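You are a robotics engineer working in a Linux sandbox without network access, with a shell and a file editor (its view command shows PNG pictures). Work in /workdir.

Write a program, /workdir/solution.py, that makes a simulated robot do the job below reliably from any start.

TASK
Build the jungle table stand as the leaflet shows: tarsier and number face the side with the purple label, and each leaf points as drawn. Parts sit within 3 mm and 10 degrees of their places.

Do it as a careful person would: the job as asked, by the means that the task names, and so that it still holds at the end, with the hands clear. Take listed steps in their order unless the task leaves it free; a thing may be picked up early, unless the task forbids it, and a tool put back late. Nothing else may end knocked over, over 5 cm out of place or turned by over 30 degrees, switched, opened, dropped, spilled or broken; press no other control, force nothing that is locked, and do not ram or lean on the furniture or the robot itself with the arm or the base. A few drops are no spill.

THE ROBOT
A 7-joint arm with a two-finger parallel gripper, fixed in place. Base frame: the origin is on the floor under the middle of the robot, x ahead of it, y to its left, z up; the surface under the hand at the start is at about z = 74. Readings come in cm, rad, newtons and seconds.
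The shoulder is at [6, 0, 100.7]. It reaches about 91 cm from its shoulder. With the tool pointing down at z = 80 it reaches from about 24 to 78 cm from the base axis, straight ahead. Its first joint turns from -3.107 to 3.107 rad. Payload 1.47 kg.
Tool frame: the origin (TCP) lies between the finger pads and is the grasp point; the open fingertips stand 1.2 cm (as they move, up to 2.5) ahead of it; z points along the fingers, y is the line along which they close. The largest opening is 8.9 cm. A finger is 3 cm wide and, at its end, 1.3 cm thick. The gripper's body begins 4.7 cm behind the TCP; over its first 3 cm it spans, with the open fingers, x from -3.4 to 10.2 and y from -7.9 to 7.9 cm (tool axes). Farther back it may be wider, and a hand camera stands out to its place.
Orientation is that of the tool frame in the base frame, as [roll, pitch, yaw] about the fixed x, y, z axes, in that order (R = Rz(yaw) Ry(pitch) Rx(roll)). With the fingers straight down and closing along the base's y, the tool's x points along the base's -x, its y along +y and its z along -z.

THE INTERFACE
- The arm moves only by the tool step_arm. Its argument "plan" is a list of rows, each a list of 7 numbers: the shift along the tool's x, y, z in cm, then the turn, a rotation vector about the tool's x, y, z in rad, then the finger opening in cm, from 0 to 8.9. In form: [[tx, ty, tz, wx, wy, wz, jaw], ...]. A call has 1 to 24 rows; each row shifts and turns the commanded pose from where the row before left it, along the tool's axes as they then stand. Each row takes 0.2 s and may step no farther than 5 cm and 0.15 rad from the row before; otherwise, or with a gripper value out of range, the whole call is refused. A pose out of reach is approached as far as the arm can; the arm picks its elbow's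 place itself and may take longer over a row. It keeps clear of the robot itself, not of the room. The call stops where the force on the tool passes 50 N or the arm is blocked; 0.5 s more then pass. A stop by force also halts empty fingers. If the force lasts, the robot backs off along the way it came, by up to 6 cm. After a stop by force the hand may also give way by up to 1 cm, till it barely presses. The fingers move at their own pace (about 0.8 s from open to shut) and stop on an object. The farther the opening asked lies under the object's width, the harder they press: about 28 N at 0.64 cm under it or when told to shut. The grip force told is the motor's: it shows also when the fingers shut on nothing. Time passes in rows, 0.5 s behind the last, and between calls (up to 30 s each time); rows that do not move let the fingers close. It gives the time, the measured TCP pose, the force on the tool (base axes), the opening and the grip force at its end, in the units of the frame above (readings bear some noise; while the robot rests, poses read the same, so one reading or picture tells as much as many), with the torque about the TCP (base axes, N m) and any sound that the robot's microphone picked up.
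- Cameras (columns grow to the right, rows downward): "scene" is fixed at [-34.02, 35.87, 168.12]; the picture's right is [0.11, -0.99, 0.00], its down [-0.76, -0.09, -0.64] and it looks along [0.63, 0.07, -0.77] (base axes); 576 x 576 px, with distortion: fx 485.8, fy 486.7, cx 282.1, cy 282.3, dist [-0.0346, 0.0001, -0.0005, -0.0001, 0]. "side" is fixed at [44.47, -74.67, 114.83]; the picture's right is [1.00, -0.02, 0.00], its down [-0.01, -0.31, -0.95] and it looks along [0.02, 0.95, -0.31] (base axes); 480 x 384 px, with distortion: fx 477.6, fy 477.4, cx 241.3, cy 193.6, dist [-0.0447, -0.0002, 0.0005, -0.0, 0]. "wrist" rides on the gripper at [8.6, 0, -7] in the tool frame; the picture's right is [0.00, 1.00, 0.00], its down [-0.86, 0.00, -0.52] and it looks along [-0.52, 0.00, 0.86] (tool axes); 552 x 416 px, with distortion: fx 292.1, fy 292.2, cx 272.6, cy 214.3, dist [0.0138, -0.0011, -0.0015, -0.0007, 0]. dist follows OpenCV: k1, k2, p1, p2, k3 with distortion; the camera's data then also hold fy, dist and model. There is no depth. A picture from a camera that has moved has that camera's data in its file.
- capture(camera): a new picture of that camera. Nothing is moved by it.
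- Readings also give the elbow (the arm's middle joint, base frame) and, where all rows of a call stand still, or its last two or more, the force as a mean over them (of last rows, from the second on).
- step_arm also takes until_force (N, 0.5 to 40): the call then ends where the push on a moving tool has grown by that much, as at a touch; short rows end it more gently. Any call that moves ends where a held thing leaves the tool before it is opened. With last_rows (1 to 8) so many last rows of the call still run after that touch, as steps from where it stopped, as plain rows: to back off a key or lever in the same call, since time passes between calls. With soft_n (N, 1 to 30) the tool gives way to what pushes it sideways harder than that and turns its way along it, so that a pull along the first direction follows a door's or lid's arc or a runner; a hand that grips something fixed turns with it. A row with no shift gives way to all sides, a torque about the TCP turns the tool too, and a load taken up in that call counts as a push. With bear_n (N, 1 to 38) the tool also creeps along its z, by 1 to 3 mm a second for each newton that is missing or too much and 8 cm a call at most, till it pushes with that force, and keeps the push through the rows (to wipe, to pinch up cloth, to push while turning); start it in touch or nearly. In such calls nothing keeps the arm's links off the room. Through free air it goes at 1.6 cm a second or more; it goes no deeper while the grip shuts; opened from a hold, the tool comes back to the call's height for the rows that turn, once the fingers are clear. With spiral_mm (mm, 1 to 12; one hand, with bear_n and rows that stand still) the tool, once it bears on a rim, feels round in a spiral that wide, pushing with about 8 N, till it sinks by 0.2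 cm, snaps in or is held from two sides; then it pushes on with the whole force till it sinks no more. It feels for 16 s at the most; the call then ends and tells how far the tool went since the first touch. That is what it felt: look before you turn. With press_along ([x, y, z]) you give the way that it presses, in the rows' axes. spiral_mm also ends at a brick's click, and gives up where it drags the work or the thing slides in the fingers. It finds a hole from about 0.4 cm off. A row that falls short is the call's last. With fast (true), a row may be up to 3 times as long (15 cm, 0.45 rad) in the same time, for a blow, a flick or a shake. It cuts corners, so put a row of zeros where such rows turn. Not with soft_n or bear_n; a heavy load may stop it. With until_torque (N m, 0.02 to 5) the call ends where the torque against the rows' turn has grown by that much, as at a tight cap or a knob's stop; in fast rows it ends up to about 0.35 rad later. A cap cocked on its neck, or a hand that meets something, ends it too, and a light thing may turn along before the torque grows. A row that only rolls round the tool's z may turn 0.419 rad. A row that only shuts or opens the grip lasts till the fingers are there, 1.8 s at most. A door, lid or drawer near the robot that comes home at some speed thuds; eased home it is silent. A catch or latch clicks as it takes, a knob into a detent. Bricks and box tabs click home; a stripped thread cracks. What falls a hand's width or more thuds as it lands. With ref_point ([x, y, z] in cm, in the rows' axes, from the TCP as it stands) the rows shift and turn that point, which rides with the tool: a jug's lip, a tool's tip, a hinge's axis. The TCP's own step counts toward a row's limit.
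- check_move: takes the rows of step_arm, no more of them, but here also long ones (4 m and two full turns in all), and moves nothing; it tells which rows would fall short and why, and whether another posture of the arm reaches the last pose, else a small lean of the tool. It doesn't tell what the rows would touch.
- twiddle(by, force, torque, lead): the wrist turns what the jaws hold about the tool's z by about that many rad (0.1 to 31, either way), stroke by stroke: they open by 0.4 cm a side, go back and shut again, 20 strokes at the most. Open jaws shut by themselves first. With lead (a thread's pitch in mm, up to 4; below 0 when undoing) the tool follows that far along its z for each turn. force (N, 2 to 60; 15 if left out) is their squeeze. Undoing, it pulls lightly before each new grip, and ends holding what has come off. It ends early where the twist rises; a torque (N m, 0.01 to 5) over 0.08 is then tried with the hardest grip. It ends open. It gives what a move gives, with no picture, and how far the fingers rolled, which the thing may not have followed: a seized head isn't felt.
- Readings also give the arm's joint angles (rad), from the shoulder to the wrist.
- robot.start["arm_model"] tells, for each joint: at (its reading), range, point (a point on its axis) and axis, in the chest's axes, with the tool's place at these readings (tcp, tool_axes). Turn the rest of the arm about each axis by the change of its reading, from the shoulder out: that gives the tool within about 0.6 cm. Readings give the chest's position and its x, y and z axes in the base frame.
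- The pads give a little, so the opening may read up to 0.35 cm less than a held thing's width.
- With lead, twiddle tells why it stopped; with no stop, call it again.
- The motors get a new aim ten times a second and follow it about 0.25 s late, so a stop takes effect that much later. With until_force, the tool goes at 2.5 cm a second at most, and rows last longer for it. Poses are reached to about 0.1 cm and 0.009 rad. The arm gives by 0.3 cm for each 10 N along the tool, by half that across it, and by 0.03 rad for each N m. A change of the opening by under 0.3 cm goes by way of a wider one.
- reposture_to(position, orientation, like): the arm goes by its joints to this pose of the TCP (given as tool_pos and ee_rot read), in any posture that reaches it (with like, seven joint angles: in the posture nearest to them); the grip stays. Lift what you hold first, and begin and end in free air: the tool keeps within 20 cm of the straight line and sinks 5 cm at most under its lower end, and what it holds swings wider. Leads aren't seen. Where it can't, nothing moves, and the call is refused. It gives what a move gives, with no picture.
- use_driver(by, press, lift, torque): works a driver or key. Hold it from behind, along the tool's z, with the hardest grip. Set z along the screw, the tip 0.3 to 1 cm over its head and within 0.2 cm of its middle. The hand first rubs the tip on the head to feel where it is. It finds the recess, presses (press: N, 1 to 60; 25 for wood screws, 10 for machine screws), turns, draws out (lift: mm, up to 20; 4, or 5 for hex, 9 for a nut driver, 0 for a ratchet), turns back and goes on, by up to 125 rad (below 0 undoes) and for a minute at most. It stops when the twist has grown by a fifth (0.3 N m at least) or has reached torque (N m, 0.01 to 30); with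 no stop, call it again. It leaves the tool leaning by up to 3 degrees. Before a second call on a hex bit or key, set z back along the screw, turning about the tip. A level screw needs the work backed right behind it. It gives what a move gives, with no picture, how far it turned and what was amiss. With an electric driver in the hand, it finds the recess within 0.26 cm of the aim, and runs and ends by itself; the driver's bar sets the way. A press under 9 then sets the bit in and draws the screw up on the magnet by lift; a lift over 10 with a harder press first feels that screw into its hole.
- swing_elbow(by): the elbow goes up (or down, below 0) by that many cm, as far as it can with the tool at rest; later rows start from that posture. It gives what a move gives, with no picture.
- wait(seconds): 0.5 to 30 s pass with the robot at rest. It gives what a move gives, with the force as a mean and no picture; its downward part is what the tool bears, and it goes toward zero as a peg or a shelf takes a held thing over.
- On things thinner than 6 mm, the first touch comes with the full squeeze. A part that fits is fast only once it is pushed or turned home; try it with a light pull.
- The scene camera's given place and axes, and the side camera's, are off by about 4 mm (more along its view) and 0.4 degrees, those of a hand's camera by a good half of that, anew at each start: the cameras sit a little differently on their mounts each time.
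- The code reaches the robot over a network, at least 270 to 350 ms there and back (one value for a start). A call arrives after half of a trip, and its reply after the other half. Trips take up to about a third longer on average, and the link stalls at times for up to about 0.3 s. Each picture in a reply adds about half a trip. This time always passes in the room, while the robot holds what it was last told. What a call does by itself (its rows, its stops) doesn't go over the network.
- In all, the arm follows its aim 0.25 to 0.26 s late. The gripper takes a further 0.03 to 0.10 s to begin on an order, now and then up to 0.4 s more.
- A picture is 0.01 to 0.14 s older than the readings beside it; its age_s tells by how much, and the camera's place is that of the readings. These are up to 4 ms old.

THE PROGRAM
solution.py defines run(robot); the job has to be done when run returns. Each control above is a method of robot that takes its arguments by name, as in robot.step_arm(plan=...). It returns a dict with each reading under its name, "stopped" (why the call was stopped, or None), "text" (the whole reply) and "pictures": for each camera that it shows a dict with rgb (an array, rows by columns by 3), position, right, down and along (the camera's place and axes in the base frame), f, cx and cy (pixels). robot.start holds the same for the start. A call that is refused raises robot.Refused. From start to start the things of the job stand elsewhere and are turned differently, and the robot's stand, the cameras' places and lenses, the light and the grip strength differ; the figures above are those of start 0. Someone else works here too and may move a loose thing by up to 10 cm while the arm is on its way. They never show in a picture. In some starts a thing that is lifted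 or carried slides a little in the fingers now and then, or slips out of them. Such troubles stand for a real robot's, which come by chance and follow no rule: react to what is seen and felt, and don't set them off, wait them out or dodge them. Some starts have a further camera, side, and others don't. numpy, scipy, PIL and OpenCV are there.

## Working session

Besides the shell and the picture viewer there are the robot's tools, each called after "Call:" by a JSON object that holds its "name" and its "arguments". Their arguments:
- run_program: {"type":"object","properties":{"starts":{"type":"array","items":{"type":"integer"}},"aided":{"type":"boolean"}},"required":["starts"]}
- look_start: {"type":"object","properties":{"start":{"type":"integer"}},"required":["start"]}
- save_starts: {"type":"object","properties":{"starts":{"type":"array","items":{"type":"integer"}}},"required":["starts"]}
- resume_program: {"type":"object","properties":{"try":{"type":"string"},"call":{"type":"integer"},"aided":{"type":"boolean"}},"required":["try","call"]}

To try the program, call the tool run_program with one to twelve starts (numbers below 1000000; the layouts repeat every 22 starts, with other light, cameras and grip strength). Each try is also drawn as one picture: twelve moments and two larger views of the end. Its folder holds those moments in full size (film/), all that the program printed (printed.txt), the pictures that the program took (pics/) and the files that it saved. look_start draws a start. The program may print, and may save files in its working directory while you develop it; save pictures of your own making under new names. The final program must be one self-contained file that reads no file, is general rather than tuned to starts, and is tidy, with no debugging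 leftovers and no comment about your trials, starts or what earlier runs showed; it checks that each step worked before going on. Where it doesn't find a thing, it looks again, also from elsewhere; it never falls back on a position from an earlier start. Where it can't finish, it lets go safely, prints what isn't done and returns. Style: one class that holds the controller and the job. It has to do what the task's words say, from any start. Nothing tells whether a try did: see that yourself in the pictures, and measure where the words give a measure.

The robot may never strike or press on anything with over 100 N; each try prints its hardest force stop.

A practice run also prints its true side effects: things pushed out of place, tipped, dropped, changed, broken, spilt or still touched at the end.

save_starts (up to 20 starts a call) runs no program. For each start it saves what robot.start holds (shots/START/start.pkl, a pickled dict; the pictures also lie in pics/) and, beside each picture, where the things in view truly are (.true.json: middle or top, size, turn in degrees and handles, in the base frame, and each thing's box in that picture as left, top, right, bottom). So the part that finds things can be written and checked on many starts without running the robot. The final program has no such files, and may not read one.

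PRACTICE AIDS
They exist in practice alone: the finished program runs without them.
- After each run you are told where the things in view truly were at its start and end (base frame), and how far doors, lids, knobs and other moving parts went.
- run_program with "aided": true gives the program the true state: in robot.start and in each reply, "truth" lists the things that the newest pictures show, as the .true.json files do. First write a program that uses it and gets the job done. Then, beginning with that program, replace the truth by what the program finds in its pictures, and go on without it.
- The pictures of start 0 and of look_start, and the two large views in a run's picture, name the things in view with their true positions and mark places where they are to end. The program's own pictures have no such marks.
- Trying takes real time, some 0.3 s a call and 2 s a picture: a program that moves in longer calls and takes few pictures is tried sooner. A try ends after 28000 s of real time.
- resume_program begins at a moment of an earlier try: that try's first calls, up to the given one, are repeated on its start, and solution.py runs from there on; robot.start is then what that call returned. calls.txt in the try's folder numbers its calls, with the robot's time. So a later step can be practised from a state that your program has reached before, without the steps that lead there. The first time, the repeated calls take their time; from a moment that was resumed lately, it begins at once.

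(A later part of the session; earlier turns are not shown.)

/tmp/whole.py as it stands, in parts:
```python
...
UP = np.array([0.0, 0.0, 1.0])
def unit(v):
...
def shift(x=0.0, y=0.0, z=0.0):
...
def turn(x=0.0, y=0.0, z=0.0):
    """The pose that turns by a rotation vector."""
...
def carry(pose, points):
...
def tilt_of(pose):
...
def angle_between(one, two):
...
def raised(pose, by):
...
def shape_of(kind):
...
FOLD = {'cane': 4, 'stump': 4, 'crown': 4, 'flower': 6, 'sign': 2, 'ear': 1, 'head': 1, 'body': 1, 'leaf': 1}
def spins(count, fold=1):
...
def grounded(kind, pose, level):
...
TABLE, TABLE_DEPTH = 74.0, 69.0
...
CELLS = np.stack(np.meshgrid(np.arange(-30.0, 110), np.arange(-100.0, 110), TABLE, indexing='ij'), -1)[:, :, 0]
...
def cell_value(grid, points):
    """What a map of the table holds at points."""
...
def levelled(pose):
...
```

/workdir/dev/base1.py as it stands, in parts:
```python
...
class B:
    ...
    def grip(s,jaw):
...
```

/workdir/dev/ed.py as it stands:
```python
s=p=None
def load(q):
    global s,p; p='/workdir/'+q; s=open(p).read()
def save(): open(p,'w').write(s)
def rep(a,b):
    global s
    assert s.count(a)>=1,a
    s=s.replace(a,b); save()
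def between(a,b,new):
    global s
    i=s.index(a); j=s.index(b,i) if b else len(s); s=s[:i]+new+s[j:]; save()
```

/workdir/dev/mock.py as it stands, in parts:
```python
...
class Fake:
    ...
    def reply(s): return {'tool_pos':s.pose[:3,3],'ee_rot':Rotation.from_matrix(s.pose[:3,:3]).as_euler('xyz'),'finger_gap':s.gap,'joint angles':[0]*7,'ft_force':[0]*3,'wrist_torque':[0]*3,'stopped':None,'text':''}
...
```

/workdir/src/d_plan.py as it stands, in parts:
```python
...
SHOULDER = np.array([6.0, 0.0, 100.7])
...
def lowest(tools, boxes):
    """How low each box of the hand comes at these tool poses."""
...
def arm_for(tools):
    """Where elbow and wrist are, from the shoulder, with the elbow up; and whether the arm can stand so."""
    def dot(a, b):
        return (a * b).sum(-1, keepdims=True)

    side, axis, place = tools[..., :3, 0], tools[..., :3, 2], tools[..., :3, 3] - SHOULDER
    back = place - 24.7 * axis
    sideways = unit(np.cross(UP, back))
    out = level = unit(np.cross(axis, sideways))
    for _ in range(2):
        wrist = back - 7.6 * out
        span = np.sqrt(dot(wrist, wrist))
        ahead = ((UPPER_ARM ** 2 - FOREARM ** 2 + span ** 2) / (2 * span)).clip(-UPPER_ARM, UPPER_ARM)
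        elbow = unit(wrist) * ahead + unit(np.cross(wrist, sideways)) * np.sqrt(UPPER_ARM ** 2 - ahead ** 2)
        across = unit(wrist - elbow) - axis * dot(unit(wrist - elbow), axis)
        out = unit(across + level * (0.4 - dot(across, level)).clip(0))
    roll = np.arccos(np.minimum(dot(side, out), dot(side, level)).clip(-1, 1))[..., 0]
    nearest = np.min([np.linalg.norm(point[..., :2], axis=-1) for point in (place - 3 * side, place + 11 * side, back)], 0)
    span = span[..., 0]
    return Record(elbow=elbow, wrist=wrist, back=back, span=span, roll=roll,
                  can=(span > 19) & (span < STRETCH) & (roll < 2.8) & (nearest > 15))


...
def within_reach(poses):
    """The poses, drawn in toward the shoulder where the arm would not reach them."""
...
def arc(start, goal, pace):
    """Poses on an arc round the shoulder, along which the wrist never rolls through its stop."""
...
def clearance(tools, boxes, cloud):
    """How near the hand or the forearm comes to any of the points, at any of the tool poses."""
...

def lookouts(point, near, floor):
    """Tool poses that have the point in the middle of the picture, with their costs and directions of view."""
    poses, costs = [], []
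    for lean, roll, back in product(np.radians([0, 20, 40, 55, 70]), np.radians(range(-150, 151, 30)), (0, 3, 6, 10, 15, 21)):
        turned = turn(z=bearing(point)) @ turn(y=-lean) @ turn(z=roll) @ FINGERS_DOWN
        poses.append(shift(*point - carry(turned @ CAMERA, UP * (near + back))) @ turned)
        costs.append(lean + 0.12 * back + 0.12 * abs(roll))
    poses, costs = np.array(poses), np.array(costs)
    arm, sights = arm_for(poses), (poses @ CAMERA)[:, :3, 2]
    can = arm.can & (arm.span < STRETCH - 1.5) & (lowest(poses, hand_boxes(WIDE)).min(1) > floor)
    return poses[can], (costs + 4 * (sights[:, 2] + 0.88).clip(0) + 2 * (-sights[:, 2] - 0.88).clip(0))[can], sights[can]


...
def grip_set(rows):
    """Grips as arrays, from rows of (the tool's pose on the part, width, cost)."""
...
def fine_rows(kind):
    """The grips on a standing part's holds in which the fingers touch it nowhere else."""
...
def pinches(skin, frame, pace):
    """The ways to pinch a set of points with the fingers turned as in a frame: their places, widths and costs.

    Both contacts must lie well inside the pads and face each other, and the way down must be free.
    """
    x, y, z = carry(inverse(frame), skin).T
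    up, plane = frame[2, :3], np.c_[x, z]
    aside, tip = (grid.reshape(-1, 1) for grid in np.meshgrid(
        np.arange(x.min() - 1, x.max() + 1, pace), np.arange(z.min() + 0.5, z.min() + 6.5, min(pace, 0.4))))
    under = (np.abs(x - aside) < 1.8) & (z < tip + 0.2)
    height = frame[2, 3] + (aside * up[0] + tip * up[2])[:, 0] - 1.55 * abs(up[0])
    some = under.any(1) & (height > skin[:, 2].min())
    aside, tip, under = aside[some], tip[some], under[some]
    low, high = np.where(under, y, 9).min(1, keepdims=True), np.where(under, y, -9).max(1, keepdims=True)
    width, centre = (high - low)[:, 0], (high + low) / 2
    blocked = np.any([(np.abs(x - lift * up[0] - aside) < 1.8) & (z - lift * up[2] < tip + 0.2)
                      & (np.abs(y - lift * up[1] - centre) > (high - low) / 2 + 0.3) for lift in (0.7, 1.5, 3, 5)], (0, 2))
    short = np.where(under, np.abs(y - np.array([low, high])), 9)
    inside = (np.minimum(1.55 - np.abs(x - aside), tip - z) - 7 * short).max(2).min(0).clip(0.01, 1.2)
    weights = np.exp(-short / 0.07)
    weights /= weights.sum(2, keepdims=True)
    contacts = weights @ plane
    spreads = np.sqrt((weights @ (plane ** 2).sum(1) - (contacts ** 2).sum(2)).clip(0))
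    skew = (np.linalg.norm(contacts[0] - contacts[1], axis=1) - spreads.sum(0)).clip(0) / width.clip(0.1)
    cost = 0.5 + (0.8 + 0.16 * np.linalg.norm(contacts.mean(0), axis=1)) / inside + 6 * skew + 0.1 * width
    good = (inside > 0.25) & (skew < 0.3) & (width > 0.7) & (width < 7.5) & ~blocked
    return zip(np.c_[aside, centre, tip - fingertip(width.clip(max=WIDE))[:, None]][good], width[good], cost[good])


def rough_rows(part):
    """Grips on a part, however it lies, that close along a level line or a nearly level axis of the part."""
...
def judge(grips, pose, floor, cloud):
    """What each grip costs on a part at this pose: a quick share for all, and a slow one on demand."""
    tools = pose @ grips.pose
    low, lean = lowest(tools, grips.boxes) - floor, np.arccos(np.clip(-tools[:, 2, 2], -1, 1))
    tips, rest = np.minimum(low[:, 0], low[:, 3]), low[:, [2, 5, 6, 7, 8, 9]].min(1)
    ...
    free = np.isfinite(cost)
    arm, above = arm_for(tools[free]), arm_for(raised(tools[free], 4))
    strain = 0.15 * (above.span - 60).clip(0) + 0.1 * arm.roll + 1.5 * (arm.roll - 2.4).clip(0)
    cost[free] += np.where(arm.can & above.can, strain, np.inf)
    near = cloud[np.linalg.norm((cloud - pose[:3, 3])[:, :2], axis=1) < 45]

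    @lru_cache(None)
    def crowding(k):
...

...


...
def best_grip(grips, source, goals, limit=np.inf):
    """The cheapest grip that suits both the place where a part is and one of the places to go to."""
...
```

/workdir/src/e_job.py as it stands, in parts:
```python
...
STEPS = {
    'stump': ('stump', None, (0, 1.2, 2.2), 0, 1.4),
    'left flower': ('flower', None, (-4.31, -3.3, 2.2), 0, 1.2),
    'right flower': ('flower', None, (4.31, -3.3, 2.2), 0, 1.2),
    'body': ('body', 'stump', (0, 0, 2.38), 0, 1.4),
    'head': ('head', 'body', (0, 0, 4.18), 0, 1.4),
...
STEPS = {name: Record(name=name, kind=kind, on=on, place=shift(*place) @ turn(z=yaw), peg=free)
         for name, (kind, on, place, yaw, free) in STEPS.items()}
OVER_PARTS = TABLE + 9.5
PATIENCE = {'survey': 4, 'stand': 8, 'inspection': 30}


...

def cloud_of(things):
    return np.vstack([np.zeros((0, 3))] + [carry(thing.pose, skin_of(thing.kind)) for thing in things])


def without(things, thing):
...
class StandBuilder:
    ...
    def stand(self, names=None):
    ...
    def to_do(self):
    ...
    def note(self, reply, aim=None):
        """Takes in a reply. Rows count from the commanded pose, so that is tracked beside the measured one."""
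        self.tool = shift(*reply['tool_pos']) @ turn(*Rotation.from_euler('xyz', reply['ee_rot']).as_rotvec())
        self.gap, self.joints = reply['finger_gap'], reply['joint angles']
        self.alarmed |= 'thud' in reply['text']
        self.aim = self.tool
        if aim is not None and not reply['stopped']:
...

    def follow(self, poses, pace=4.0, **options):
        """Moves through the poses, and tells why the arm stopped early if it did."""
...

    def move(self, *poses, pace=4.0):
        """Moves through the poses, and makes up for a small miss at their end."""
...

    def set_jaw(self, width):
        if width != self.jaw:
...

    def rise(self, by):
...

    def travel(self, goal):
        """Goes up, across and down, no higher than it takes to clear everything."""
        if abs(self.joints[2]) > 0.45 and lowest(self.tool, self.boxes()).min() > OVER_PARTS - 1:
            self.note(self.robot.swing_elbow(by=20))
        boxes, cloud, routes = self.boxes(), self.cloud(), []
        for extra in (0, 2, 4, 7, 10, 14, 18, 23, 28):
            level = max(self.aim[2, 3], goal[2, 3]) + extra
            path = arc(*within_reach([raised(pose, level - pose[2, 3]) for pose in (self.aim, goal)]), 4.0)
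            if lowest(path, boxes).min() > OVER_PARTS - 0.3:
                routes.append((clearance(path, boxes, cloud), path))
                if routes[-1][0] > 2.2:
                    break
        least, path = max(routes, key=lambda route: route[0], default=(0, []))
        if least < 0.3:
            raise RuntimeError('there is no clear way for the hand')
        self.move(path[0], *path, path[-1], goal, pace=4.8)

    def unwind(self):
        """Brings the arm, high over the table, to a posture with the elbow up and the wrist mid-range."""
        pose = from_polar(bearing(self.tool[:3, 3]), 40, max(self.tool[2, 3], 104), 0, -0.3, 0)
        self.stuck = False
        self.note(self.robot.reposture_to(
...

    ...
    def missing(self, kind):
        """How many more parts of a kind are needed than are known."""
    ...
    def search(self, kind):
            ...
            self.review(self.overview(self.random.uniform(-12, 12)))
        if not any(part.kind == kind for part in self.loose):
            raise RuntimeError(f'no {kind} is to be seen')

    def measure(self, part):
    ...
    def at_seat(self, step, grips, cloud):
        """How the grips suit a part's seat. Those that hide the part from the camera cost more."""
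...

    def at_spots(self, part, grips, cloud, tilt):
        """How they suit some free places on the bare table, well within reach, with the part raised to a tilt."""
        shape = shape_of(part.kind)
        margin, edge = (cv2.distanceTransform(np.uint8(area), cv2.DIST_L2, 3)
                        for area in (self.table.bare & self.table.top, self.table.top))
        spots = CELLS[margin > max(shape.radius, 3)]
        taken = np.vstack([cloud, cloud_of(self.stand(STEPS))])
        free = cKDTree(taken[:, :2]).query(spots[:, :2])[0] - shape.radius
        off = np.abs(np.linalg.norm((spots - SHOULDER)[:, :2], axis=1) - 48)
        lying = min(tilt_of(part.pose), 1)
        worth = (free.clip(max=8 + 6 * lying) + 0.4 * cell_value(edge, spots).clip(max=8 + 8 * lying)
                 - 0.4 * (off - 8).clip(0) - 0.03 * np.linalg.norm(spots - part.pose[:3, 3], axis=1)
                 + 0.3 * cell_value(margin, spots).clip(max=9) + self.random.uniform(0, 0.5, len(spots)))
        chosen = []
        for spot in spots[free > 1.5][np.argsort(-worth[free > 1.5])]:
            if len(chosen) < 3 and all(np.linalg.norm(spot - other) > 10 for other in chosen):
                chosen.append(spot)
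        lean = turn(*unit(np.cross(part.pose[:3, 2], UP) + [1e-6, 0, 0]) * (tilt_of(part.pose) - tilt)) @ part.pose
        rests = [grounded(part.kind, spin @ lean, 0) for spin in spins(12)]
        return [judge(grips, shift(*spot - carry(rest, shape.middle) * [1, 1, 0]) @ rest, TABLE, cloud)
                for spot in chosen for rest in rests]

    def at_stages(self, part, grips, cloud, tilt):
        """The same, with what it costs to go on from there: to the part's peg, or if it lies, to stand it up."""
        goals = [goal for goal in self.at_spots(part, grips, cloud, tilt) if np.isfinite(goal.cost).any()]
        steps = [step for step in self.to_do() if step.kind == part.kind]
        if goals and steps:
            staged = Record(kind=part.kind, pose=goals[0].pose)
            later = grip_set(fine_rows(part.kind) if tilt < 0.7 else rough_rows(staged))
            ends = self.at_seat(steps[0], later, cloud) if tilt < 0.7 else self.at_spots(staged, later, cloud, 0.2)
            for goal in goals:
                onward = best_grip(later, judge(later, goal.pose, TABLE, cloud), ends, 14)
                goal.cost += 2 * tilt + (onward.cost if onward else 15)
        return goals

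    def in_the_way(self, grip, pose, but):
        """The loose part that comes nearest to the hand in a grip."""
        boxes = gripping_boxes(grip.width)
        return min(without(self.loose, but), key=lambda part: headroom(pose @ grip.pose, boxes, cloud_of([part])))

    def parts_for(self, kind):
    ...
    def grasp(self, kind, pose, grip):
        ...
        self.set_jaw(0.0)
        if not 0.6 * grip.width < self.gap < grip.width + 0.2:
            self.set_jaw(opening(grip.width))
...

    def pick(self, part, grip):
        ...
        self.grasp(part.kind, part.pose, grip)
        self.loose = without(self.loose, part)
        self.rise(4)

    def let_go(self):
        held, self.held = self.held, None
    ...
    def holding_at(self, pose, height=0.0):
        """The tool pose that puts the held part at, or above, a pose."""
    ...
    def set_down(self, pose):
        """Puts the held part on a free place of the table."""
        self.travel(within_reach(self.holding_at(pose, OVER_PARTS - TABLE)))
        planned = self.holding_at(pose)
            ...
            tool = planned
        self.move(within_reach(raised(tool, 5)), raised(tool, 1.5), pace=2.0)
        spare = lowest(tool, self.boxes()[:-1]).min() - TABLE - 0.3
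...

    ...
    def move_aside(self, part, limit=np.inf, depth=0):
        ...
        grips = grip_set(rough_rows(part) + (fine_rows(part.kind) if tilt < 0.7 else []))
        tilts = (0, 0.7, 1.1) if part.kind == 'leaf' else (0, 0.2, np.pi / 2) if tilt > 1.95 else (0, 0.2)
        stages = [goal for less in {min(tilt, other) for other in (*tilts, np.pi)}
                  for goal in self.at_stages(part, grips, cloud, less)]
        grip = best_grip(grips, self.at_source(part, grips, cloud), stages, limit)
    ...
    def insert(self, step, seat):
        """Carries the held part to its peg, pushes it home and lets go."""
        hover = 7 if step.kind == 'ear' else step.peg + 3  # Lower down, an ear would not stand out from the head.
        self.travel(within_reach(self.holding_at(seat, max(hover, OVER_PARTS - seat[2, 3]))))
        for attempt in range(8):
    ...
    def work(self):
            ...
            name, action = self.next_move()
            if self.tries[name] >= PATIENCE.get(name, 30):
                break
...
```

```bash
cd /workdir && cat src/c_find.py
```

```text
# ---------------------------------------------------------------- finding things

TABLE, TABLE_DEPTH = 74.0, 69.0
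SHELF = 18, 2, 16  # At the table's right end: how far back it begins, how far off it stands and how much higher.
LEAFLET = 43.0, 32.0
CELLS = np.stack(np.meshgrid(np.arange(-30.0, 110), np.arange(-100.0, 110), TABLE, indexing='ij'), -1)[:, :, 0]


def white_of(views):
    """The colour of the light, from the grey table."""
    rgb = np.vstack([view.rgb[::4, ::4].reshape(-1, 3) for view in views])
    rgb = rgb[(rgb.sum(1) > 200) & (rgb.max(1) < 245)]
    tints, centre = tint(rgb), np.array([0.02, 0.06])
    for width in (0.06, 0.04, 0.025, 0.015):
        near = np.linalg.norm(tints - centre, axis=1) < width
        centre = np.median(tints[near], 0)
    return np.median(rgb[near] / rgb[near].mean(1, keepdims=True), 0)


def find_leaflet(views):
    """Points on the face of the leaning leaflet, and the cells of the table behind it, from its print."""
    sift = cv2.SIFT_create(contrastThreshold=0.03)
    marks = []
    for view in views:
        grey = view.rgb.mean(2)
        keys, codes = sift.detectAndCompute((grey * 230 / np.percentile(grey, 99)).clip(0, 255).astype(np.uint8), None)
        if len(keys) > 10:
            marks.append((view.pose[:3, 3], sight_lines(view, [key.pt for key in keys]), codes))
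    points = [np.zeros((0, 3))]
    for (eye, lines, codes), (eye2, lines2, codes2) in combinations(marks, 2):
        if 8 < np.linalg.norm(eye2 - eye) < 45:
            pairs = [(a.queryIdx, a.trainIdx) for a, b in cv2.BFMatcher().knnMatch(codes, codes2, k=2)
                     if a.distance < 0.85 * b.distance]
            first, second = np.array(pairs, int).reshape(-1, 2).T
            across = np.cross(lines[first], lines2[second])
            depth = (np.cross(eye2 - eye, lines2[second]) * across).sum(1) / ((across ** 2).sum(1) + 1e-9)
            meet = (np.abs(unit(across) @ (eye2 - eye)) < 0.5) & (depth > 10)
            points.append((eye + lines[first] * depth[:, None])[meet])
    points = np.vstack(points)
    points = points[(points[:, 2] > TABLE + 1.5) & (points[:, 2] < TABLE + 30)]
    if len(points) < 100:
        return None
    best = np.zeros(len(points), bool)
    for trio in points[np.random.default_rng(0).integers(len(points), size=(1500, 3))]:
        normal = unit(np.cross(trio[1] - trio[0], trio[2] - trio[0]))
        if 0.25 < abs(normal[2]) < 0.65:
            best = max(best, np.abs((points - trio[0]) @ normal) < 0.4, key=np.sum)
    if best.sum() < 100:
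        return None
    middle = points[best].mean(0)
    normal = np.linalg.svd(points[best] - middle, full_matrices=False)[2][2]
    back = -normal * np.sign(normal[2])
    along = unit(np.cross(back, UP))
    pose = np.eye(4)
    pose[:3] = np.c_[along, back, np.cross(along, back), middle]
    spots = np.sort((points[best] - middle) @ along)
    spots = max((spots[(spots >= first) & (spots < first + LEAFLET[0])] for first in spots), key=len)
    pose = pose @ shift((spots[0] + spots[-1]) / 2, 0, (TABLE - middle[2]) / pose[2, 2])
    half = max(LEAFLET[0] - 1.5 - (spots[-1] - spots[0]) / 2, LEAFLET[0] / 2)
    x, z = np.meshgrid(np.linspace(-half, half, 30), np.linspace(0, LEAFLET[1], 20))
    x_cell, y_cell, _ = np.moveaxis(carry(inverse(pose), CELLS), -1, 0)
    return Record(skin=carry(pose, np.c_[x.ravel(), np.full(x.size, -0.5), z.ravel()]),
                  shade=(np.abs(x_cell) < half) & (y_cell > 0))


def cell_value(grid, points):
    """What a map of the table holds at points."""
    x, y = np.moveaxis(np.round(points[..., :2] - CELLS[0, 0, :2]).astype(int), -1, 0)
    return grid[x.clip(0, grid.shape[0] - 1), y.clip(0, grid.shape[1] - 1)]


def map_table(views):
    """Maps of where the table top is and where it is bare, and points on the wall and the shelf beside it."""
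    seen, grey, blue = np.zeros((3, *CELLS.shape[:2]))
    for view in views:
        pixels, depth = project(view, CELLS)
        eye = view.pose[:3, 3]
        free = first_hits(eye, unit(CELLS - eye).reshape(-1, 3), view.hand).thing.reshape(seen.shape) < 0
        shown = free & in_frame(view, pixels, 2) & (depth > 5)
        rgb = pick_pixels(cv2.GaussianBlur(view.rgb, (0, 0), 1.5), pixels)
        tints, lit = tint(rgb), rgb.mean(2) > 35
        seen += shown
        grey += shown * np.where(lit, np.linalg.norm(tints - [0.005, 0.015], axis=2) < 0.045, 0.3)
        blue += shown & lit & (tints[..., 1] < -0.04) & (np.abs(tints[..., 0] + 0.04) < 0.05)
    flat = cv2.morphologyEx(np.uint8(grey + blue > 0.55 * seen), cv2.MORPH_OPEN, np.ones((5, 5), np.uint8))
    _, labels, boxes, _ = cv2.connectedComponentsWithStats(flat)
    flat = labels == 1 + boxes[1:, 4].argmax()
    hull = cv2.convexHull(cv2.findNonZero(np.uint8(flat)))
    corners = cv2.approxPolyDP(hull, 2, True)[:, 0, ::-1] + CELLS[0, 0, :2]
    a, _ = front = max(zip(corners, np.roll(corners, 1, 0)),
                       key=lambda side: np.linalg.norm(side[1] - side[0]) - np.linalg.norm(side[0] + side[1]))
    along = unit(np.subtract(*front))
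    foot = a - along * (along @ a)
    edge = shift(*foot, TABLE) @ turn(z=np.arctan2(foot[1], foot[0]))
    back, left, _ = np.moveaxis(carry(inverse(edge), CELLS), -1, 0)
    end = left[flat & (back < SHELF[0] - 4)].min() - 0.5
    top = (cv2.fillConvexPoly(np.zeros(flat.shape, np.uint8), hull, 1) > 0) & (back < TABLE_DEPTH) & (left > end)
    wall = product([TABLE_DEPTH], range(-75, 76, 3), range(1, 60, 3))
    shelf = [(x, end - SHELF[1] - y, z) for x, y, z in product(range(SHELF[0], 70, 2), range(0, 24, 2), range(0, SHELF[2] + 1, 2))
             if y == 0 or z == SHELF[2]]
    return Record(top=top, bare=top & (grey > 0.55 * seen) & (blue < 0.3 * seen), room=carry(edge, [*wall, *shelf]))


FAMILIES = {('leaf', 'cane', 'sprout'): ('cane', 'leaf', 'crown'), ('red',): ('flower',), ('gold',): ('sign',),
            ('fur', 'bark'): ('stump', 'body', 'head', 'ear')}
BRIGHT = [NAMES.index(name) for family in FAMILIES for name in family]


def likeness(view):
    """For each colour, a picture of how well each pixel has it. The last is for plain background."""
    if view.likeness is None:
        tints = tint(cv2.GaussianBlur(view.rgb, (0, 0), 0.6))
        strength = np.linalg.norm(tints, axis=2)
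        maps = [(strength / np.linalg.norm(TINT[colour]) * 5 - 1.4).clip(name == 'marble', 1)
                / (1 + (unlikeness(tints, colour) / 2.6) ** 4) for colour, name in enumerate(NAMES)]
        view.likeness = np.float32([*maps, 1 - np.max([maps[colour] for colour in BRIGHT], 0)])
    return view.likeness


def stencil(shape, pose, view, others=(), step=1):
    """The colour that a shape should show at each pixel round it, and the rim of background there."""
    corners = project(view, carry(pose, shape.corners))[0]
    low, high = corners.min(0).astype(int) - 4 * step, corners.max(0).astype(int) + 5 * step
    pixels = np.stack(np.meshgrid(np.arange(low[0], high[0], step), np.arange(low[1], high[1], step)), -1)
    hit = first_hits(view.pose[:3, 3], sight_lines(view, pixels), [(shape, pose), *others])
    own = (hit.thing == 0).reshape(pixels.shape[:2])
    grown = [cv2.dilate(np.uint8(own), np.ones((size, size), np.uint8)) > 0 for size in (3, 7)]
    labels = np.where(own, hit.colour.reshape(own.shape), -1)
    labels[grown[1] & ~grown[0] & (hit.thing < 0).reshape(own.shape)] = len(NAMES)
    return pixels, labels


def in_sight(shape, pose, view):
    pixel, depth = project(view, carry(pose, shape.middle))
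    return 6 < depth < 70 and in_frame(view, pixel, 0)


def agreement(shape, pose, views, others=()):
    """How well the views show the shape's colours with background round it (0 to 1), and how much of it."""
    sums = np.full((2, 2), [0, 1e-6])
    area = 0.0
    for view in views:
        if in_sight(shape, pose, view):
            scale = project(view, carry(pose, shape.middle))[1] / view.focal[0]
            step = int(shape.radius / scale / 20) + 1
            pixels, labels = stencil(shape, pose, view, [*others, *view.hand], step)
            shown = (labels >= 0) & in_frame(view, pixels, 0)
            (x, y), labels = pixels[shown].T, labels[shown]
            values = likeness(view)[labels, y, x]
            for row, which in enumerate((labels < len(NAMES), labels == len(NAMES))):
                sums[row] += step ** 2 * np.array([values[which].sum(), which.sum()])
            area = max(area, (labels < len(NAMES)).sum() * (step * scale) ** 2)
    inside, rim = sums[:, 0] / sums[:, 1]
    return Record(inside=inside, score=inside * (0.6 + 0.4 * rim), area=area)


def covered(view, things, but=None):
    """The pixels that show these things or their fringes, but for their pieces of one colour."""
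    mask = np.zeros(view.rgb.shape[:2], np.uint8)
    for shape, pose in things:
        for piece in shape.pieces:
            pixels, depth = project(view, carry(pose, piece.corners))
            if piece.colour != but and depth.min() > 1:
                hull = cv2.convexHull(np.int32(pixels.round()))
                cv2.polylines(cv2.fillConvexPoly(mask, hull, 1), [hull], True, 1, 5)
    return mask > 0


def find_clutter(centre, views, things):
    """Points on low things round a place, such as a tray's pins and rim: where all views show sharp edges."""
    steps = np.arange(-7, 7.1, 0.2)
    points = np.stack(np.meshgrid(centre[0] + steps, centre[1] + steps, TABLE + np.array([0.9, 1.5, 2.1])), -1)
    marked, clean = np.zeros((2, *points.shape[:3]), bool)
    for view in views:
        grey = np.log(cv2.GaussianBlur(view.rgb.mean(2), (0, 0), 0.8) + 12)
        hidden = covered(view, [*things, *view.hand])
        sharp = (np.hypot(*np.gradient(grey - cv2.GaussianBlur(grey, (0, 0), 1.8))) > 0.016) & ~hidden
        pixels, depth = project(view, points)
        x, y = np.moveaxis(np.where(in_frame(view, pixels, 0)[..., None], pixels, 0).round().astype(int), -1, 0)
        near = cv2.distanceTransform(np.uint8(~sharp), cv2.DIST_L2, 3)[y, x] * depth / view.focal[0] < 0.2
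        shown = in_frame(view, pixels, 2) & ~hidden[y, x]
        marked, clean = marked | near & shown, clean | ~near & shown
    solid = np.logical_and.accumulate(marked & ~clean, axis=2)
    return points[cv2.erode(np.uint8(solid), np.ones((3, 3), np.uint8)) > 0]


def blobs(view, colours, table, least, most, known=()):
    """The patches of these colours over the table that no known thing explains."""
    coloured = likeness(view)[[NAMES.index(colour) for colour in colours]].max(0) > 0.45
    mask = np.uint8(coloured & ~covered(view, known, 'marble'))
    y, x = np.nonzero(mask)
    if len(x):
        hidden = first_hits(view.pose[:3, 3], sight_lines(view, np.c_[x, y]), view.hand).thing >= 0
        mask[y, x] = cell_value(table.top, on_level(view, np.c_[x, y], TABLE)) & ~hidden
    mask = cv2.morphologyEx(mask, cv2.MORPH_CLOSE, np.ones((3, 3), np.uint8))
    _, _, boxes, middles = cv2.connectedComponentsWithStats(mask)
    points = on_level(view, middles[1:], TABLE + 2) if len(boxes) > 1 else np.zeros((0, 3))
    scales = np.linalg.norm(points - view.pose[:3, 3], axis=1) / view.focal[0]
    return [Record(pixel=pixel, point=point, scale=scale, span=sizes[2:4].max(), area=sizes[4] * scale ** 2)
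            for pixel, point, scale, sizes in zip(middles[1:], points, scales, boxes[1:])
            if least < sizes[4] * scale ** 2 < most and scale < 0.22]


def try_poses(kind, rests, view, blob, floor):
    """The best places in a patch of colour for a part, resting in each of the given ways."""
    shape = shape_of(kind)
    step = int(shape.radius / blob.scale / 14) + 1
    slack = int(blob.span * 0.45 / step) + 2
    found = []
    for rest in rests:
        middle = carry(rest, shape.middle)
        level = floor + middle[2]
        pose = shift(*on_level(view, blob.pixel, level)[0] - middle) @ rest
        pixels, labels = stencil(shape, pose, view, step=step)
        x, y = (pixels[0, 0, k] + step * np.arange(-slack, labels.shape[1 - k] + slack) for k in (0, 1))
        window = np.ix_(y.clip(0, view.rgb.shape[0] - 1), x.clip(0, view.rgb.shape[1] - 1))
        shown = np.float32(in_frame(view, np.stack(np.meshgrid(x, y), -1), 0))
        sums = {label: cv2.matchTemplate(likeness(view)[label][window] * shown, np.float32(labels == label), cv2.TM_CCORR)
                for label in np.unique(labels[labels >= 0])}
        rim = sums.pop(len(NAMES)) / (labels == len(NAMES)).sum()
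        score = sum(sums.values()) / ((labels >= 0) & (labels < len(NAMES))).sum() * (0.4 + 0.6 * rim)
        best = np.array(np.unravel_index(score.argmax(), score.shape)[::-1])
        place = on_level(view, blob.pixel + (best - slack) * step, level)[0]
        found.append(Record(kind=kind, score=score.max(), pose=shift(*place - middle) @ rest))
    return found


def levelled(pose):
    return shift(*pose[:2, 3], TABLE) @ turn(z=heading(pose))


def find_plinth(views, table):
    """The plinth's pose, from the pattern of its five brass pegs."""
    shape = shape_of('plinth')
    pegs = np.array([piece.middle[:2] for piece in shape.pieces[1:]]) @ [1, 1j]
    guesses = []
    for view in views:
        spots = [blob.pixel for blob in blobs(view, ('brass', 'gold'), table, 0.1, 3.5)]
        spots = on_level(view, spots, TABLE + 3.1)[:, :2] @ [1, 1j] if spots else []
        for (a, b), (i, j) in product(permutations(spots, 2), combinations(range(5), 2)):
            if abs(abs(b - a) - abs(pegs[j] - pegs[i])) < 0.5 and abs(b - a) > 7:
                spin = np.exp(1j * np.angle((b - a) / (pegs[j] - pegs[i])))
                origin = (a + b - spin * (pegs[i] + pegs[j])) / 2
                gaps = np.abs((origin + spin * pegs)[:, None] - spots).min(1)
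                guesses.append((np.exp(-(gaps / 0.7) ** 2).sum(),
                                shift(origin.real, origin.imag, TABLE) @ turn(z=np.angle(spin))))
    tried = []
    for votes, pose in sorted(guesses, key=lambda guess: -guess[0]):
        if votes > 2.3 and len(tried) < 5 and all(np.abs(pose - other.start).max() > 0.8 for other in tried):
            near = [view for view in views if in_sight(shape, pose, view)]
            result = fit(shape, pose, near, [0.5, 0.5, 0.3, 0.005, 0.005, 0.05])
            tried.append(Record(start=pose, pose=result.pose,
                                score=result.match * agreement(shape_of('pegs'), result.pose, near).score))
    best = max(tried, key=lambda guess: guess.score, default=None)
    return levelled(best.pose) if best and best.score > 0.08 else None


def find_shifted(shape, pose, views):
    """The pose, up to a hand's width from the given one, at which the views show a shape's coloured pieces."""
    pieces = [piece for piece in shape.pieces if piece.colour != 'marble']
    colours = [NAMES.index(piece.colour) for piece in pieces]
    steps = np.arange(-12, 12.1, 0.4)
    poses = np.array([shift(x, y) for x, y in product(steps, steps)])[:, None] @ pose
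    poses = (poses @ np.array([turn(z=angle) for angle in np.arange(-0.5, 0.51, 0.1)])).reshape(-1, 4, 4)
    points = np.einsum('nij,kj->nki', poses[:, :3], [[*piece.middle, 1] for piece in pieces])
    score = 0
    for view in views:
        pixels = project(view, points)[0]
        x, y = np.moveaxis(np.where(in_frame(view, pixels, 0)[..., None], pixels, 0).round().astype(int), -1, 0)
        score += likeness(view)[colours, y, x].sum(1)
    return poses[score.argmax()]


def refine(kind, pose, views, others=()):
    """Fits a loose part to the views, and scores it by its colours and its edges."""
    shape = shape_of(kind)
    near = [view for view in views if in_sight(shape, pose, view)]
    lean = 0.2 if kind == 'leaf' or tilt_of(pose) > 0.05 else 0.03
    result = fit(shape, pose, near, [0.7, 0.7, 0.3, lean, lean, 0.3], others, reaches=(8, 6, 4, 3, 2, 2))
    seen = agreement(shape, result.pose, near, others)
    return Record(kind=kind, pose=result.pose, area=seen.area,
                  score=seen.score * min(1, 0.2 + 1.3 * result.match) * min(1, seen.area / 1.5))


def red_share(pose, views, others):
    """How much more red the views show where an ear has its red face than where it would have it, turned round."""
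    shares = []
    for guess in (pose, pose @ turn(z=np.pi)):
        values = [np.zeros(0)]
        for view in views:
            if in_sight(shape_of('ear'), guess, view):
                pixels, labels = stencil(shape_of('ear'), guess, view, [*others, *view.hand])
                x, y = pixels[(labels == NAMES.index('red')) & in_frame(view, pixels, 0)].T
                values.append(2 * likeness(view)[NAMES.index('red'), y, x] - 1)
        values = np.concatenate(values)
        shares.append(values.sum() / (len(values) + 150))
    return shares[0] - shares[1]


def middle_of(thing):
    return carry(thing.pose, shape_of(thing.kind).middle)


def apart(one, two):
    return np.linalg.norm((middle_of(one) - middle_of(two))[:2])


def solids_of(things):
    return [(shape_of(thing.kind), thing.pose) for thing in things]


def find_parts(views, table, kinds, known, lying, near=None):
    """What may be parts of these kinds beside the known things: the best first, and no two in one place."""
    sure, unsure = [], []
    for view, (colours, family) in product(views, FAMILIES.items()):
        for blob in blobs(view, colours, table, 0.9, 60, solids_of(known + sure)) if set(family) & set(kinds) else []:
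            spot = on_level(view, blob.pixel, TABLE + 3.5)[0]
            if near is not None and np.linalg.norm((spot - near)[:2]) > 13:
                continue
            on_plinth = any(thing.kind == 'plinth' and (np.abs(carry(inverse(thing.pose), spot)[:2]) < [11, 5.5]).all()
                            for thing in known)
            floors = [TABLE + 0.25, TABLE + 2.2] if lying and on_plinth else [TABLE + 0.25]
            guesses = [guess for kind, floor in product(family, floors)
                       if kind in kinds and blob.area > 0.22 * shape_of(kind).radius ** 2
                       for guess in try_poses(kind, rests_of(kind, lying), view, blob, floor) if guess.score > 0.35]
            guesses = sorted(guesses, key=lambda guess: -guess.score)[:8 if lying else 3]
            tried = [refine(guess.kind, guess.pose, views, solids_of(known + sure)) for guess in guesses]
            if tried:
                best = max(tried, key=lambda guess: guess.score)
                (sure if best.score > 0.62 else unsure).append(best)
    found = []
    for guess in sorted(sure + unsure, key=lambda guess: -guess.score):
        if (guess.score > 0.3 and cell_value(table.top, middle_of(guess))
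                and all(apart(guess, other) > 2 for other in known + found if other.kind != 'plinth')):
            found.append(guess)
    return found
```

```bash
cd /workdir && p(){ echo "## $1"; sed -n $2p runs/030_start$1/trace.txt | cut -c1-175; }; p 203 36,48; p 205 54,66; p 205 187,197; p 206 102,116; p 207 261,270; p 209 245,254
```

```text
## 203
[383s p48] ===== left flower call 157
[394s p50] measured flower 0.78 [15.81 27.9  74.94] yaw 153 tilt 79 loose 16 clutter 740
[394s p50] aside flower inf 0
[394s p50] grip w2.67 cost 8.97 [ 2.82 -0.58  2.74] pitch 59 q [ 1.19 -0.37 -0.06  2.71 -0.03  0.8   0.03]
[429s p51] gap 2.69 27.6
[430s p51] set down [ 64.76 -13.95  74.18] tilt 11
[436s p51] STOP stopped in row 23: the held thing left the tool; the commanded pose is [-1.1  0.7 -0.6] [59.36, -0.97, 90.9]
[436s p51] SOUND ['heard: thud']
[436s p51] !! left flower the flower has left the fingers
[438s p51] SOUND ['heard: thud, thud, thud']
[464s p54] inspected False m0.76
[464s p54] ===== left flower call 181
[548s p69] measured flower 0.62 [35.12 10.16 74.  ] yaw 25 tilt 0 loose 15 clutter 1433
## 205
[468s p54] measured stump 0.86 [ 34.21 -57.84  76.2 ] yaw 111 tilt 95 loose 17 clutter 491
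[468s p54] aside stump inf 0
[468s p54] grip w4.34 cost 10.11 [-1.36  0.34  2.73] pitch 25 q [-1.21  0.65  0.16  1.47 -0.11  1.03 -1.5 ]
[494s p55] gap 4.25 27.4
[496s p55] set down [ 62.23 -24.3   74.46] tilt 11
[499s p55] STOP stopped in row 8: the held thing left the tool; the commanded pose is  [ 0.3 -0.3 -0.7] [39.97, -51.54, 89.04]
[499s p55] SOUND ['heard: thud']
[499s p55] !! stump the stump has left the fingers
[500s p55] ===== stump call 189
[516s p57] new stump 0.80 [ 33.5  -56.82  77.13] tilt 140
[526s p59] measured stump 0.79 [ 33.51 -56.81  77.15] yaw 177 tilt 141 loose 17 clutter 549
[526s p59] aside stump inf 0
[526s p59] grip w4.59 cost 10.69 [ 0.06  1.35 -0.43] pitch 121 q [-1.09  0.63 -0.    1.5   0.01  1.02 -1.55]
## 205
[1362s p132] measured flower 0.87 [ 35.38 -56.8   74.82] yaw 142 tilt 78 loose 15 clutter 484
[1362s p132] aside flower inf 0
[1362s p132] grip w2.95 cost 7.30 [ 0.92 -0.88  3.41] pitch 78 q [-1.05  0.67 -0.02  1.41  0.01  1.07 -1.56]
[1388s p133] gap 2.68 27.2
[1390s p133] set down [ 34.77 -55.91  74.18] tilt 11
[1395s p133] STOP stopped in row 20: the held thing left the tool; the commanded pose is [-0.2 -0.3  0.2] [34.28, -55.93, 89.26]
[1395s p133] SOUND ['heard: thud, thud']
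[1395s p133] !! right flower the flower has left the fingers
[1396s p133] SOUND ['heard: thud']
[1422s p136] inspected False m0.72
[1422s p136] ===== right flower call 525
## 206
[777s p83] STOP stopped in row 9: the force on the tool changed by as much as was aske [ 0.2 -0.5  0.1] [26.49, 33.42, 76.86]
[780s p83] ===== right flower call 308
[792s p85] measured flower 0.86 [25.89 33.83 74.86] yaw 114 tilt 78 loose 15 clutter 315
[792s p85] aside flower inf 0
[792s p85] grip w2.95 cost 4.99 [-1.28 -0.37  3.11] pitch 78 q [ 0.51 -0.1   0.64  2.44  0.08  0.79 -1.56]
[821s p86] gap 2.66 27.3
[823s p86] set down [24.92 34.77 74.18] tilt 11
[828s p87] held [ 0.02 -0.04 -0.04] [-1.  -0.4  2.3] m0.57 | [ 0.03 -0.05 -0.05] [-1.1 -0.5  2.3] m0.57 gap 2.66
[832s p87] !! right flower the arm fell short of its goal by 2.0 cm (out of its range) [ 0.58 -0.01  0.39  2.95  2.89  0.96 -3.06] [24.6  34.05 81.19] ['out of reach, approach
[836s p87] STOP stopped in row 8: the held thing left the tool; the commanded pose is  [-0.3  0.8 -0.3] [24.51, 33.98, 98.41]
[836s p87] SOUND ['heard: thud']
[836s p87] !! recovery the flower has left the fingers
[859s p90] inspected False m0.78
[859s p90] ===== right flower call 337
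[870s p92] new flower 0.87 [24.01 38.72 74.87] tilt 77
## 207
[2122s p202] measured ear 0.93 [ 64.   -10.15  75.12] yaw -128 tilt 100 loose 11 clutter 633
[2122s p202] aside ear inf 0
[2122s p202] grip w1.29 cost 7.07 [ 2.45 -0.04  2.84] pitch 80 q [-0.05  0.52 -0.06  1.63  0.03  0.99 -1.54]
[2148s p203] gap 1.31 26.0
[2149s p203] set down [65.71 -9.97 74.13] tilt 11
[2155s p204] held [ 0.01 -0.   -0.05] [-0.  -0.3 -0. ] m0.53 | [-91.53  -9.07  52.37] [-121.6  -10.4  125.1] m0.54 gap 1.31
[2157s p204] !! right ear the ear has left the fingers
[2158s p204] STOP stopped in row 1: the held thing left the tool; the commanded pose is  [0.5 0.2 0.1] [63.85, -9.55, 78.99]
[2158s p204] SOUND ['heard: thud, thud, thud']
[2185s p207] inspected False m0.66
## 209
[1756s p173] measured ear 0.88 [54.64 -1.65 74.  ] yaw -105 tilt 1 loose 12 clutter 579
[1756s p173] aside ear 5.0 0
[1756s p173] grip w1.28 cost 3.30 [-1.2  -0.01  3.48] pitch 1 q [-0.29  0.26  0.26  2.09 -0.09  0.8   0.06]
[1780s p174] gap 1.34 27.3
[1782s p174] set down [ 46.01 -38.99  74.  ] tilt 0
[1786s p174] STOP stopped in row 16: the held thing left the tool; the commanded pose is [-0.7  0.  -0.8] [44.82, -37.96, 86.87]
[1786s p174] !! left ear the ear has left the fingers
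[1788s p174] ===== left ear call 664
[1796s p176] new ear 0.79 [ 55.85 -16.26  74.95] tilt 89
[1810s p178] front 0.43 2 
```

```bash
cd /workdir && cp -r src v/src_030 && python3 - <<'P'
import sys; sys.path.insert(0,'dev')
from ed import *
load('src/d_plan.py')
rep("""span=span, roll=roll,
                  can=""","""span=span, roll=roll, bend=dot(across, level)[..., 0],
                  can=""")
rep("""    strain = 0.15 * (above.span - 60).clip(0) + 0.1 * arm.roll + 1.5 * (arm.roll - 2.4).clip(0)
""","""    strain = (0.15 * (above.span - 60).clip(0) + 0.1 * arm.roll + 1.5 * (arm.roll - 2.4).clip(0)
              + 5 * (0.25 - arm.bend).clip(0))
""")
rep("""    cost = 0.5 + (0.8 + 0.16 * np.linalg.norm(contacts.mean(0), axis=1)) / inside + 6 * skew + 0.1 * width
""","""    lever = np.linalg.norm(contacts.mean(0), axis=1)
    cost = 0.7 + 0.6 / inside ** 2 + 0.16 * lever / inside + 6 * skew + 0.1 * width
""")
rep("""def lookouts(point, near, floor):""",'''def dipped(path, boxes, cloud, floor, end):
    """The path, lowered toward a floor wherever that leaves room. Its last pose stays above the end."""
    drops = np.zeros(len(path))
    for k, pose in enumerate(path):
        for drop in np.arange(lowest(pose, boxes).min() - floor, 0, -1.5)[::-1]:
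            if clearance(raised(pose, -drop)[None], boxes, cloud) < 2.2:
                break
            drops[k] = drop
    drops[-1] = min(drops[-1], (path[-1] - end)[2, 3])
    steps_away = np.abs(np.subtract.outer(*[np.arange(len(path))] * 2))
    return [raised(pose, -drop) for pose, drop in zip(path, (drops + 4 * (steps_away - 1).clip(0)).min(1))]


def lookouts(point, near, floor):''')
load('src/e_job.py')
rep("""OVER_PARTS = TABLE + 9.5
PATIENCE = {'survey': 4, 'stand': 8, 'inspection': 30}
""","""OVER_PARTS, OVER_TRAYS = TABLE + 9.5, TABLE + 4.3
PATIENCE = {'survey': 4, 'stand': 8}
""")
rep("""        self.gap, self.joints = reply['finger_gap'], reply['joint angles']
""","""        self.gap, self.joints = reply['finger_gap'], reply['joint angles']
        self.weight, self.torque = -reply['ft_force'][2], np.linalg.norm(reply['wrist_torque'])
""")
between("    def move(self, *poses, pace=4.0):","    def set_jaw",'''    def move(self, *poses, pace=4.0, slack=0.6):
        """Moves through the poses, and makes up for a small miss at their end."""
        for route in (poses, poses[-1:]):
            stopped = self.follow(route, pace)
            miss = max(np.linalg.norm((self.tool - poses[-1])[:3, 3]), 15 * angle_between(self.tool, poses[-1]))
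            if miss < slack:
                return
            if stopped or miss > 3:
                break
        self.stuck = not stopped
        raise RuntimeError(f'the arm fell short of its goal by {miss:.1f} cm ({stopped or "out of its range"})')

''')
between("    def travel(self, goal):","    def unwind",'''    def travel(self, goal):
        """Goes up, across and down, no higher than it takes to clear everything. Parts are carried low and slowly."""
        if abs(self.joints[2]) > 0.45 and lowest(self.tool, self.boxes()).min() > OVER_PARTS - 1:
            self.note(self.robot.swing_elbow(by=20))
        boxes, cloud, routes, pace = self.boxes(), self.cloud(), [], 3.0 if self.held else 4.0
        low = min(lowest(pose, boxes).min() - pose[2, 3] for pose in (self.aim, goal))
        for extra in (0, 2, 4, 7, 10, 14, 18, 23, 28):
            level = max(self.aim[2, 3], goal[2, 3], OVER_PARTS - low) + extra
            path = arc(*within_reach([raised(pose, level - pose[2, 3]) for pose in (self.aim, goal)]), pace)
            if lowest(path, boxes).min() > OVER_PARTS - 0.3:
                routes.append((clearance(path, boxes, cloud), path))
                if routes[-1][0] > 2.2:
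                    break
        least, path = max(routes, key=lambda route: route[0], default=(0, []))
        if least < 0.3:
            raise RuntimeError('there is no clear way for the hand')
        if self.held and all(self.missing(kind) <= (kind == self.held.kind) for kind in FOLD):
            path = dipped(path, boxes, cloud, OVER_TRAYS, goal)
        self.move(path[0], *path, path[-1], goal, pace=1.2 * pace, slack=1.2)

''')
rep("""        if not any(part.kind == kind for part in self.loose):
            raise""","""        if not any(part.kind == kind for part in self.loose):
            self.tries['vain search'] += 1
            raise""")
between("    def at_spots(self","    def in_the_way",'''    def at_spots(self, part, grips, cloud, tilt):
        """How they suit some free places on the bare table, well within reach, with the part raised to a tilt.

        A leaf that is being turned over may be let go a little above the table.
        """
        shape = shape_of(part.kind)
        margin, edge = (cv2.distanceTransform(np.uint8(area), cv2.DIST_L2, 3)
                        for area in (self.table.bare & self.table.top, self.table.top))
        spots = CELLS[margin > max(shape.radius, 3)]
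        taken = np.vstack([cloud, cloud_of(self.stand(STEPS))])
        free = cKDTree(taken[:, :2]).query(spots[:, :2])[0] - shape.radius
        off = np.abs(np.linalg.norm((spots - SHOULDER)[:, :2], axis=1) - 49)
        lying = min(tilt_of(part.pose), 1)
        worth = (free.clip(max=8 + 6 * lying) + 0.4 * cell_value(edge, spots).clip(max=8 + 8 * lying)
                 - 0.4 * (off - 7).clip(0) - (0.03 + 0.04 * lying) * np.linalg.norm(spots - part.pose[:3, 3], axis=1)
                 + 0.3 * cell_value(margin, spots).clip(max=9) + self.random.uniform(0, 0.5, len(spots)))
        chosen = []
        for spot in spots[free > 1.5][np.argsort(-worth[free > 1.5])]:
            if len(chosen) < 3 and all(np.linalg.norm(spot - other) > 10 for other in chosen):
                chosen.append(spot)
        lean = turn(*unit(np.cross(part.pose[:3, 2], UP) + [1e-6, 0, 0]) * (tilt_of(part.pose) - tilt)) @ part.pose
        lifts = (0, 2) if part.kind == 'leaf' and tilt_of(part.pose) > 2 > tilt else (0,)
        goals = []
        for spot, spin, lift in product(chosen, spins(12), lifts):
            rest = grounded(part.kind, spin @ lean, lift)
            goals.append(judge(grips, shift(*spot - carry(rest, shape.middle) * [1, 1, 0]) @ rest, TABLE, cloud))
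            goals[-1].cost += lift
        return [goal for goal in goals if np.isfinite(goal.cost).any()]

    def at_stages(self, part, grips, cloud, tilt):
        """The same, with what it costs to go on from there: to the part's peg, or if it lies, to stand it up."""
        goals = self.at_spots(part, grips, cloud, tilt)
        steps = [step for step in self.to_do() if step.kind == part.kind]
        if goals and steps:
            staged, stands = Record(kind=part.kind, pose=goals[0].pose), tilt <= righting_tilt(part.kind)
            later = grip_set(fine_rows(part.kind) if stands else rough_rows(staged))
            ends = (self.at_seat(steps[0], later, cloud) if stands
                    else self.at_spots(staged, later, cloud, righting_tilt(part.kind)))
            for goal in goals:
                onward = best_grip(later, judge(later, levelled(goal.pose) if stands else goal.pose, TABLE, cloud), ends, 20)
                goal.cost += 2 * tilt + (onward.cost if onward else 22)
        return goals

''')
rep("""def cloud_of(things):""",'''def righting_tilt(kind):
    """The greatest tilt from which a part that is let go surely falls onto its foot."""
    return 1.1 if kind == 'leaf' else 0.2


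def cloud_of(things):''')
rep("self.gap < grip.width + 0.2:","self.gap < grip.width + 0.15:")
rep("""        self.loose = without(self.loose, part)
        self.rise(4)

""",'''        start = self.aim
        self.loose = without(self.loose, part)
        self.follow([*within_reach([raised(start, lift) for lift in (0.8, 2.5, 2.5, 2.5, 2.5)])], pace=1.0)
        if self.weight > 3 or self.torque > 0.12:
            self.follow([start], pace=0.5, until_force=5)
            self.failed.append(start)
            self.loose.append(part)
            self.let_go()
            raise RuntimeError(f'something comes along with the {part.kind}')
        self.rise(1.5)

''')
rep("self.travel(within_reach(self.holding_at(pose, OVER_PARTS - TABLE)))","self.travel(within_reach(self.holding_at(pose, OVER_TRAYS - TABLE)))")
rep("self.move(within_reach(raised(tool, 5)), raised(tool, 1.5), pace=2.0)","self.move(within_reach(raised(tool, 4)), raised(tool, 1.5), pace=2.0)")
rep("self.travel(within_reach(self.holding_at(seat, max(hover, OVER_PARTS - seat[2, 3]))))","self.travel(within_reach(self.holding_at(seat, hover)))")
rep("""        tilts = (0, 0.7, 1.1) if part.kind == 'leaf' else (0, 0.2, np.pi / 2) if tilt > 1.95 else (0, 0.2)
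        stages = [goal for less in {min(tilt, other) for other in (*tilts, np.pi)}
""","""        most = righting_tilt(part.kind)
        tilts = (0, min(most, 0.7), most, np.pi / 2 if tilt > 1.95 and most < 1 else np.pi, np.pi)
        stages = [goal for less in {min(tilt, other) for other in tilts}
""")
rep("if self.tries[name] >= PATIENCE.get(name, 30):","if self.tries[name] >= PATIENCE.get(name, 30) or self.tries['vain search'] > 5:")
P
grep -n "def at_stages" -A16 src/e_job.py | head -5; cat dev/lib.py | head -20; cd dev && OMP_NUM_THREADS=1 python3 t38.py leaf flower ear
```

```text
416:    def at_stages(self, part, grips, cloud, tilt):
417-        """The same, with what it costs to go on from there: to the part's peg, or if it lies, to stand it up."""
418-        goals = self.at_spots(part, grips, cloud, tilt)
419-        steps = [step for step in self.to_do() if step.kind == part.kind]
420-        if goals and steps:
import sys,os,pickle,json,glob,time; sys.path.insert(0,'/workdir/dev')
import shapes
def source(parts=('a_geo','b_vis')):
    s='\n\n'.join(open(f'/workdir/src/{p}.py').read() for p in parts)
    return s.replace('#SHAPES\n',shapes.alltext()).replace('#COLOURS\n',open('/workdir/dev/colours.py').read())
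_parts=[os.path.basename(f)[:-3] for f in sorted(glob.glob('/workdir/src/*.py'))]
_src=source(_parts); open('/tmp/whole.py','w').write(_src)
exec(compile(_src,'/tmp/whole.py','exec'))
from sheet import sheet,gain
KIND={'marble plinth':'plinth','bamboo cane':'cane','bamboo leaf':'leaf','leaf crown':'crown','number sign':'sign','tree stump':'stump','tarsier body':'body','tarsier head':'head','tarsier ear':'ear','flower':'flower'}
OFF={'leaf':(3.3,0),'body':(0,0.55),'head':(0,-0.2)}
def truth_pose(t):
    k=KIND[t['name']]; o=OFF.get(k,(0,0))
    return k,shift(*t['centre'])@turn(z=np.radians(t['yaw']))@turn(y=np.radians(t['tilt']) if k=='leaf' else 0)@shift(-o[0],-o[1],-t['size'][2]/2)
def draw(view,items,half=None,scale=3,centre=None):
    im=gain(view.rgb,min(3,200/np.percentile(view.rgb.max(2),95)))
    if centre is None: centre=project(view,carry(items[0][1],items[0][0].middle))[0]
    if half is None: half=int(items[0][0].radius*300/project(view,items[0][1][:3,3])[1])+8; scale=150/half
    M=np.array([[-scale,0,(centre[0]+half)*scale],[0,-scale,(centre[1]+half)*scale]])
    n=int(round(2*half*scale)); im=cv2.warpAffine(im,M,(n,n),flags=cv2.INTER_CUBIC)
leaf tilt 170 down [-0.2 -0.   1. ] c13.6 w3.7 L30>76 t63 (4s)
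leaf tilt 90 down [-0.1  1.   0. ] c5.5 w1.2 L0>27 t63 (3s)
flower tilt 180 down [-0. -0.  1.] c18.6 w1.8 L30>60 t90 (9s) | c5.5 w3.0 L20>59 t11 (9s)
flower tilt 79 down [-0.8  0.5 -0.2] c4.6 w3.0 L0>67 t11 (9s)
ear tilt 90 down [-0. -1. -0.] c13.7 w2.3 L0>0 t90 (5s) | c7.9 w2.1 L20>59 t11 (4s)
ear tilt 99 down [ 1.  -0.   0.2] c11.8 w1.2 L0>0 t99 (4s) | c5.6 w1.3 L60>28 t11 (4s)
ear tilt 130 down [ 0.8 -0.   0.6] c12.4 w1.2 L30>10 t90 (5s) | c5.0 w1.3 L50>29 t11 (4s)
```

```bash
cd /workdir && for r in runs/030_start2*; do grep -H -A9 -E "measured leaf .* tilt (1[0-9][0-9]|[6-9][0-9]) " $r/trace.txt | grep -E "measured leaf|grip|gap |set down|!!" | grep -v held | cut -c10-150; done | grep -v "start202" | head -50; sed -n 409,420p runs/030_start202/trace.txt | cut -c1-150
```

```text
start209/trace.txt:[2736s p265] measured leaf 0.92 [69.28 28.79 75.51] yaw -37 tilt 166 loose 7 clutter 569
start209/trace.txt-[2736s p265] grip w2.79 cost 24.96 [-0.1   0.06 -1.45] pitch 156 q [ 0.33  0.8   0.17  1.18 -0.13  1.17 -1.46]
start209/trace.txt-[2752s p266] gap 2.69 27.4
start209/trace.txt-[2754s p266] set down [ 62.45 -35.04  75.55] tilt 166
start209/trace.txt-[2784s p269] measured leaf 0.60 [36.71 40.51 75.04] yaw -17 tilt 21 loose 7 clutter 1215
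[2710s p282] measured leaf 0.89 [ 33.12 -55.35  75.44] yaw -94 tilt 170 loose 4 clutter 379
[2710s p282] aside leaf inf 0
[2710s p282] grip w2.68 cost 24.12 [ 0.32  0.07 -1.35] pitch 170 q [-0.99  0.57 -0.14  1.55  0.08  1.02 -0.04]
[2729s p283] gap 2.67 28.2
[2731s p283] set down [ 42.68 -53.19  75.49] tilt 170
[2734s p284] held [ 0.   -0.   -0.03] [-0.3  0.1 -0.3] m0.65 | [-66.5   39.46  74.89] [172.6 -40.7  28.9] m0.66 gap 2.67
[2739s p284] STOP stopped in row 9: the force on the tool changed by as much as was aske [ 0.2 -0.4  0.7] [42.56, -52.94, 76.81]
[2742s p284] ===== back leaf call 1091
[2751s p286] measured leaf 0.84 [ 42.72 -52.99  75.44] yaw -14 tilt 170 loose 4 clutter 557
[2751s p286] aside leaf inf 0
[2751s p286] grip w2.68 cost 24.04 [ 0.33 -0.07 -1.35] pitch 170 q [-1.06  0.59  0.17  1.53 -0.11  1.04 -1.46]
[2769s p287] gap 2.68 28.0
```

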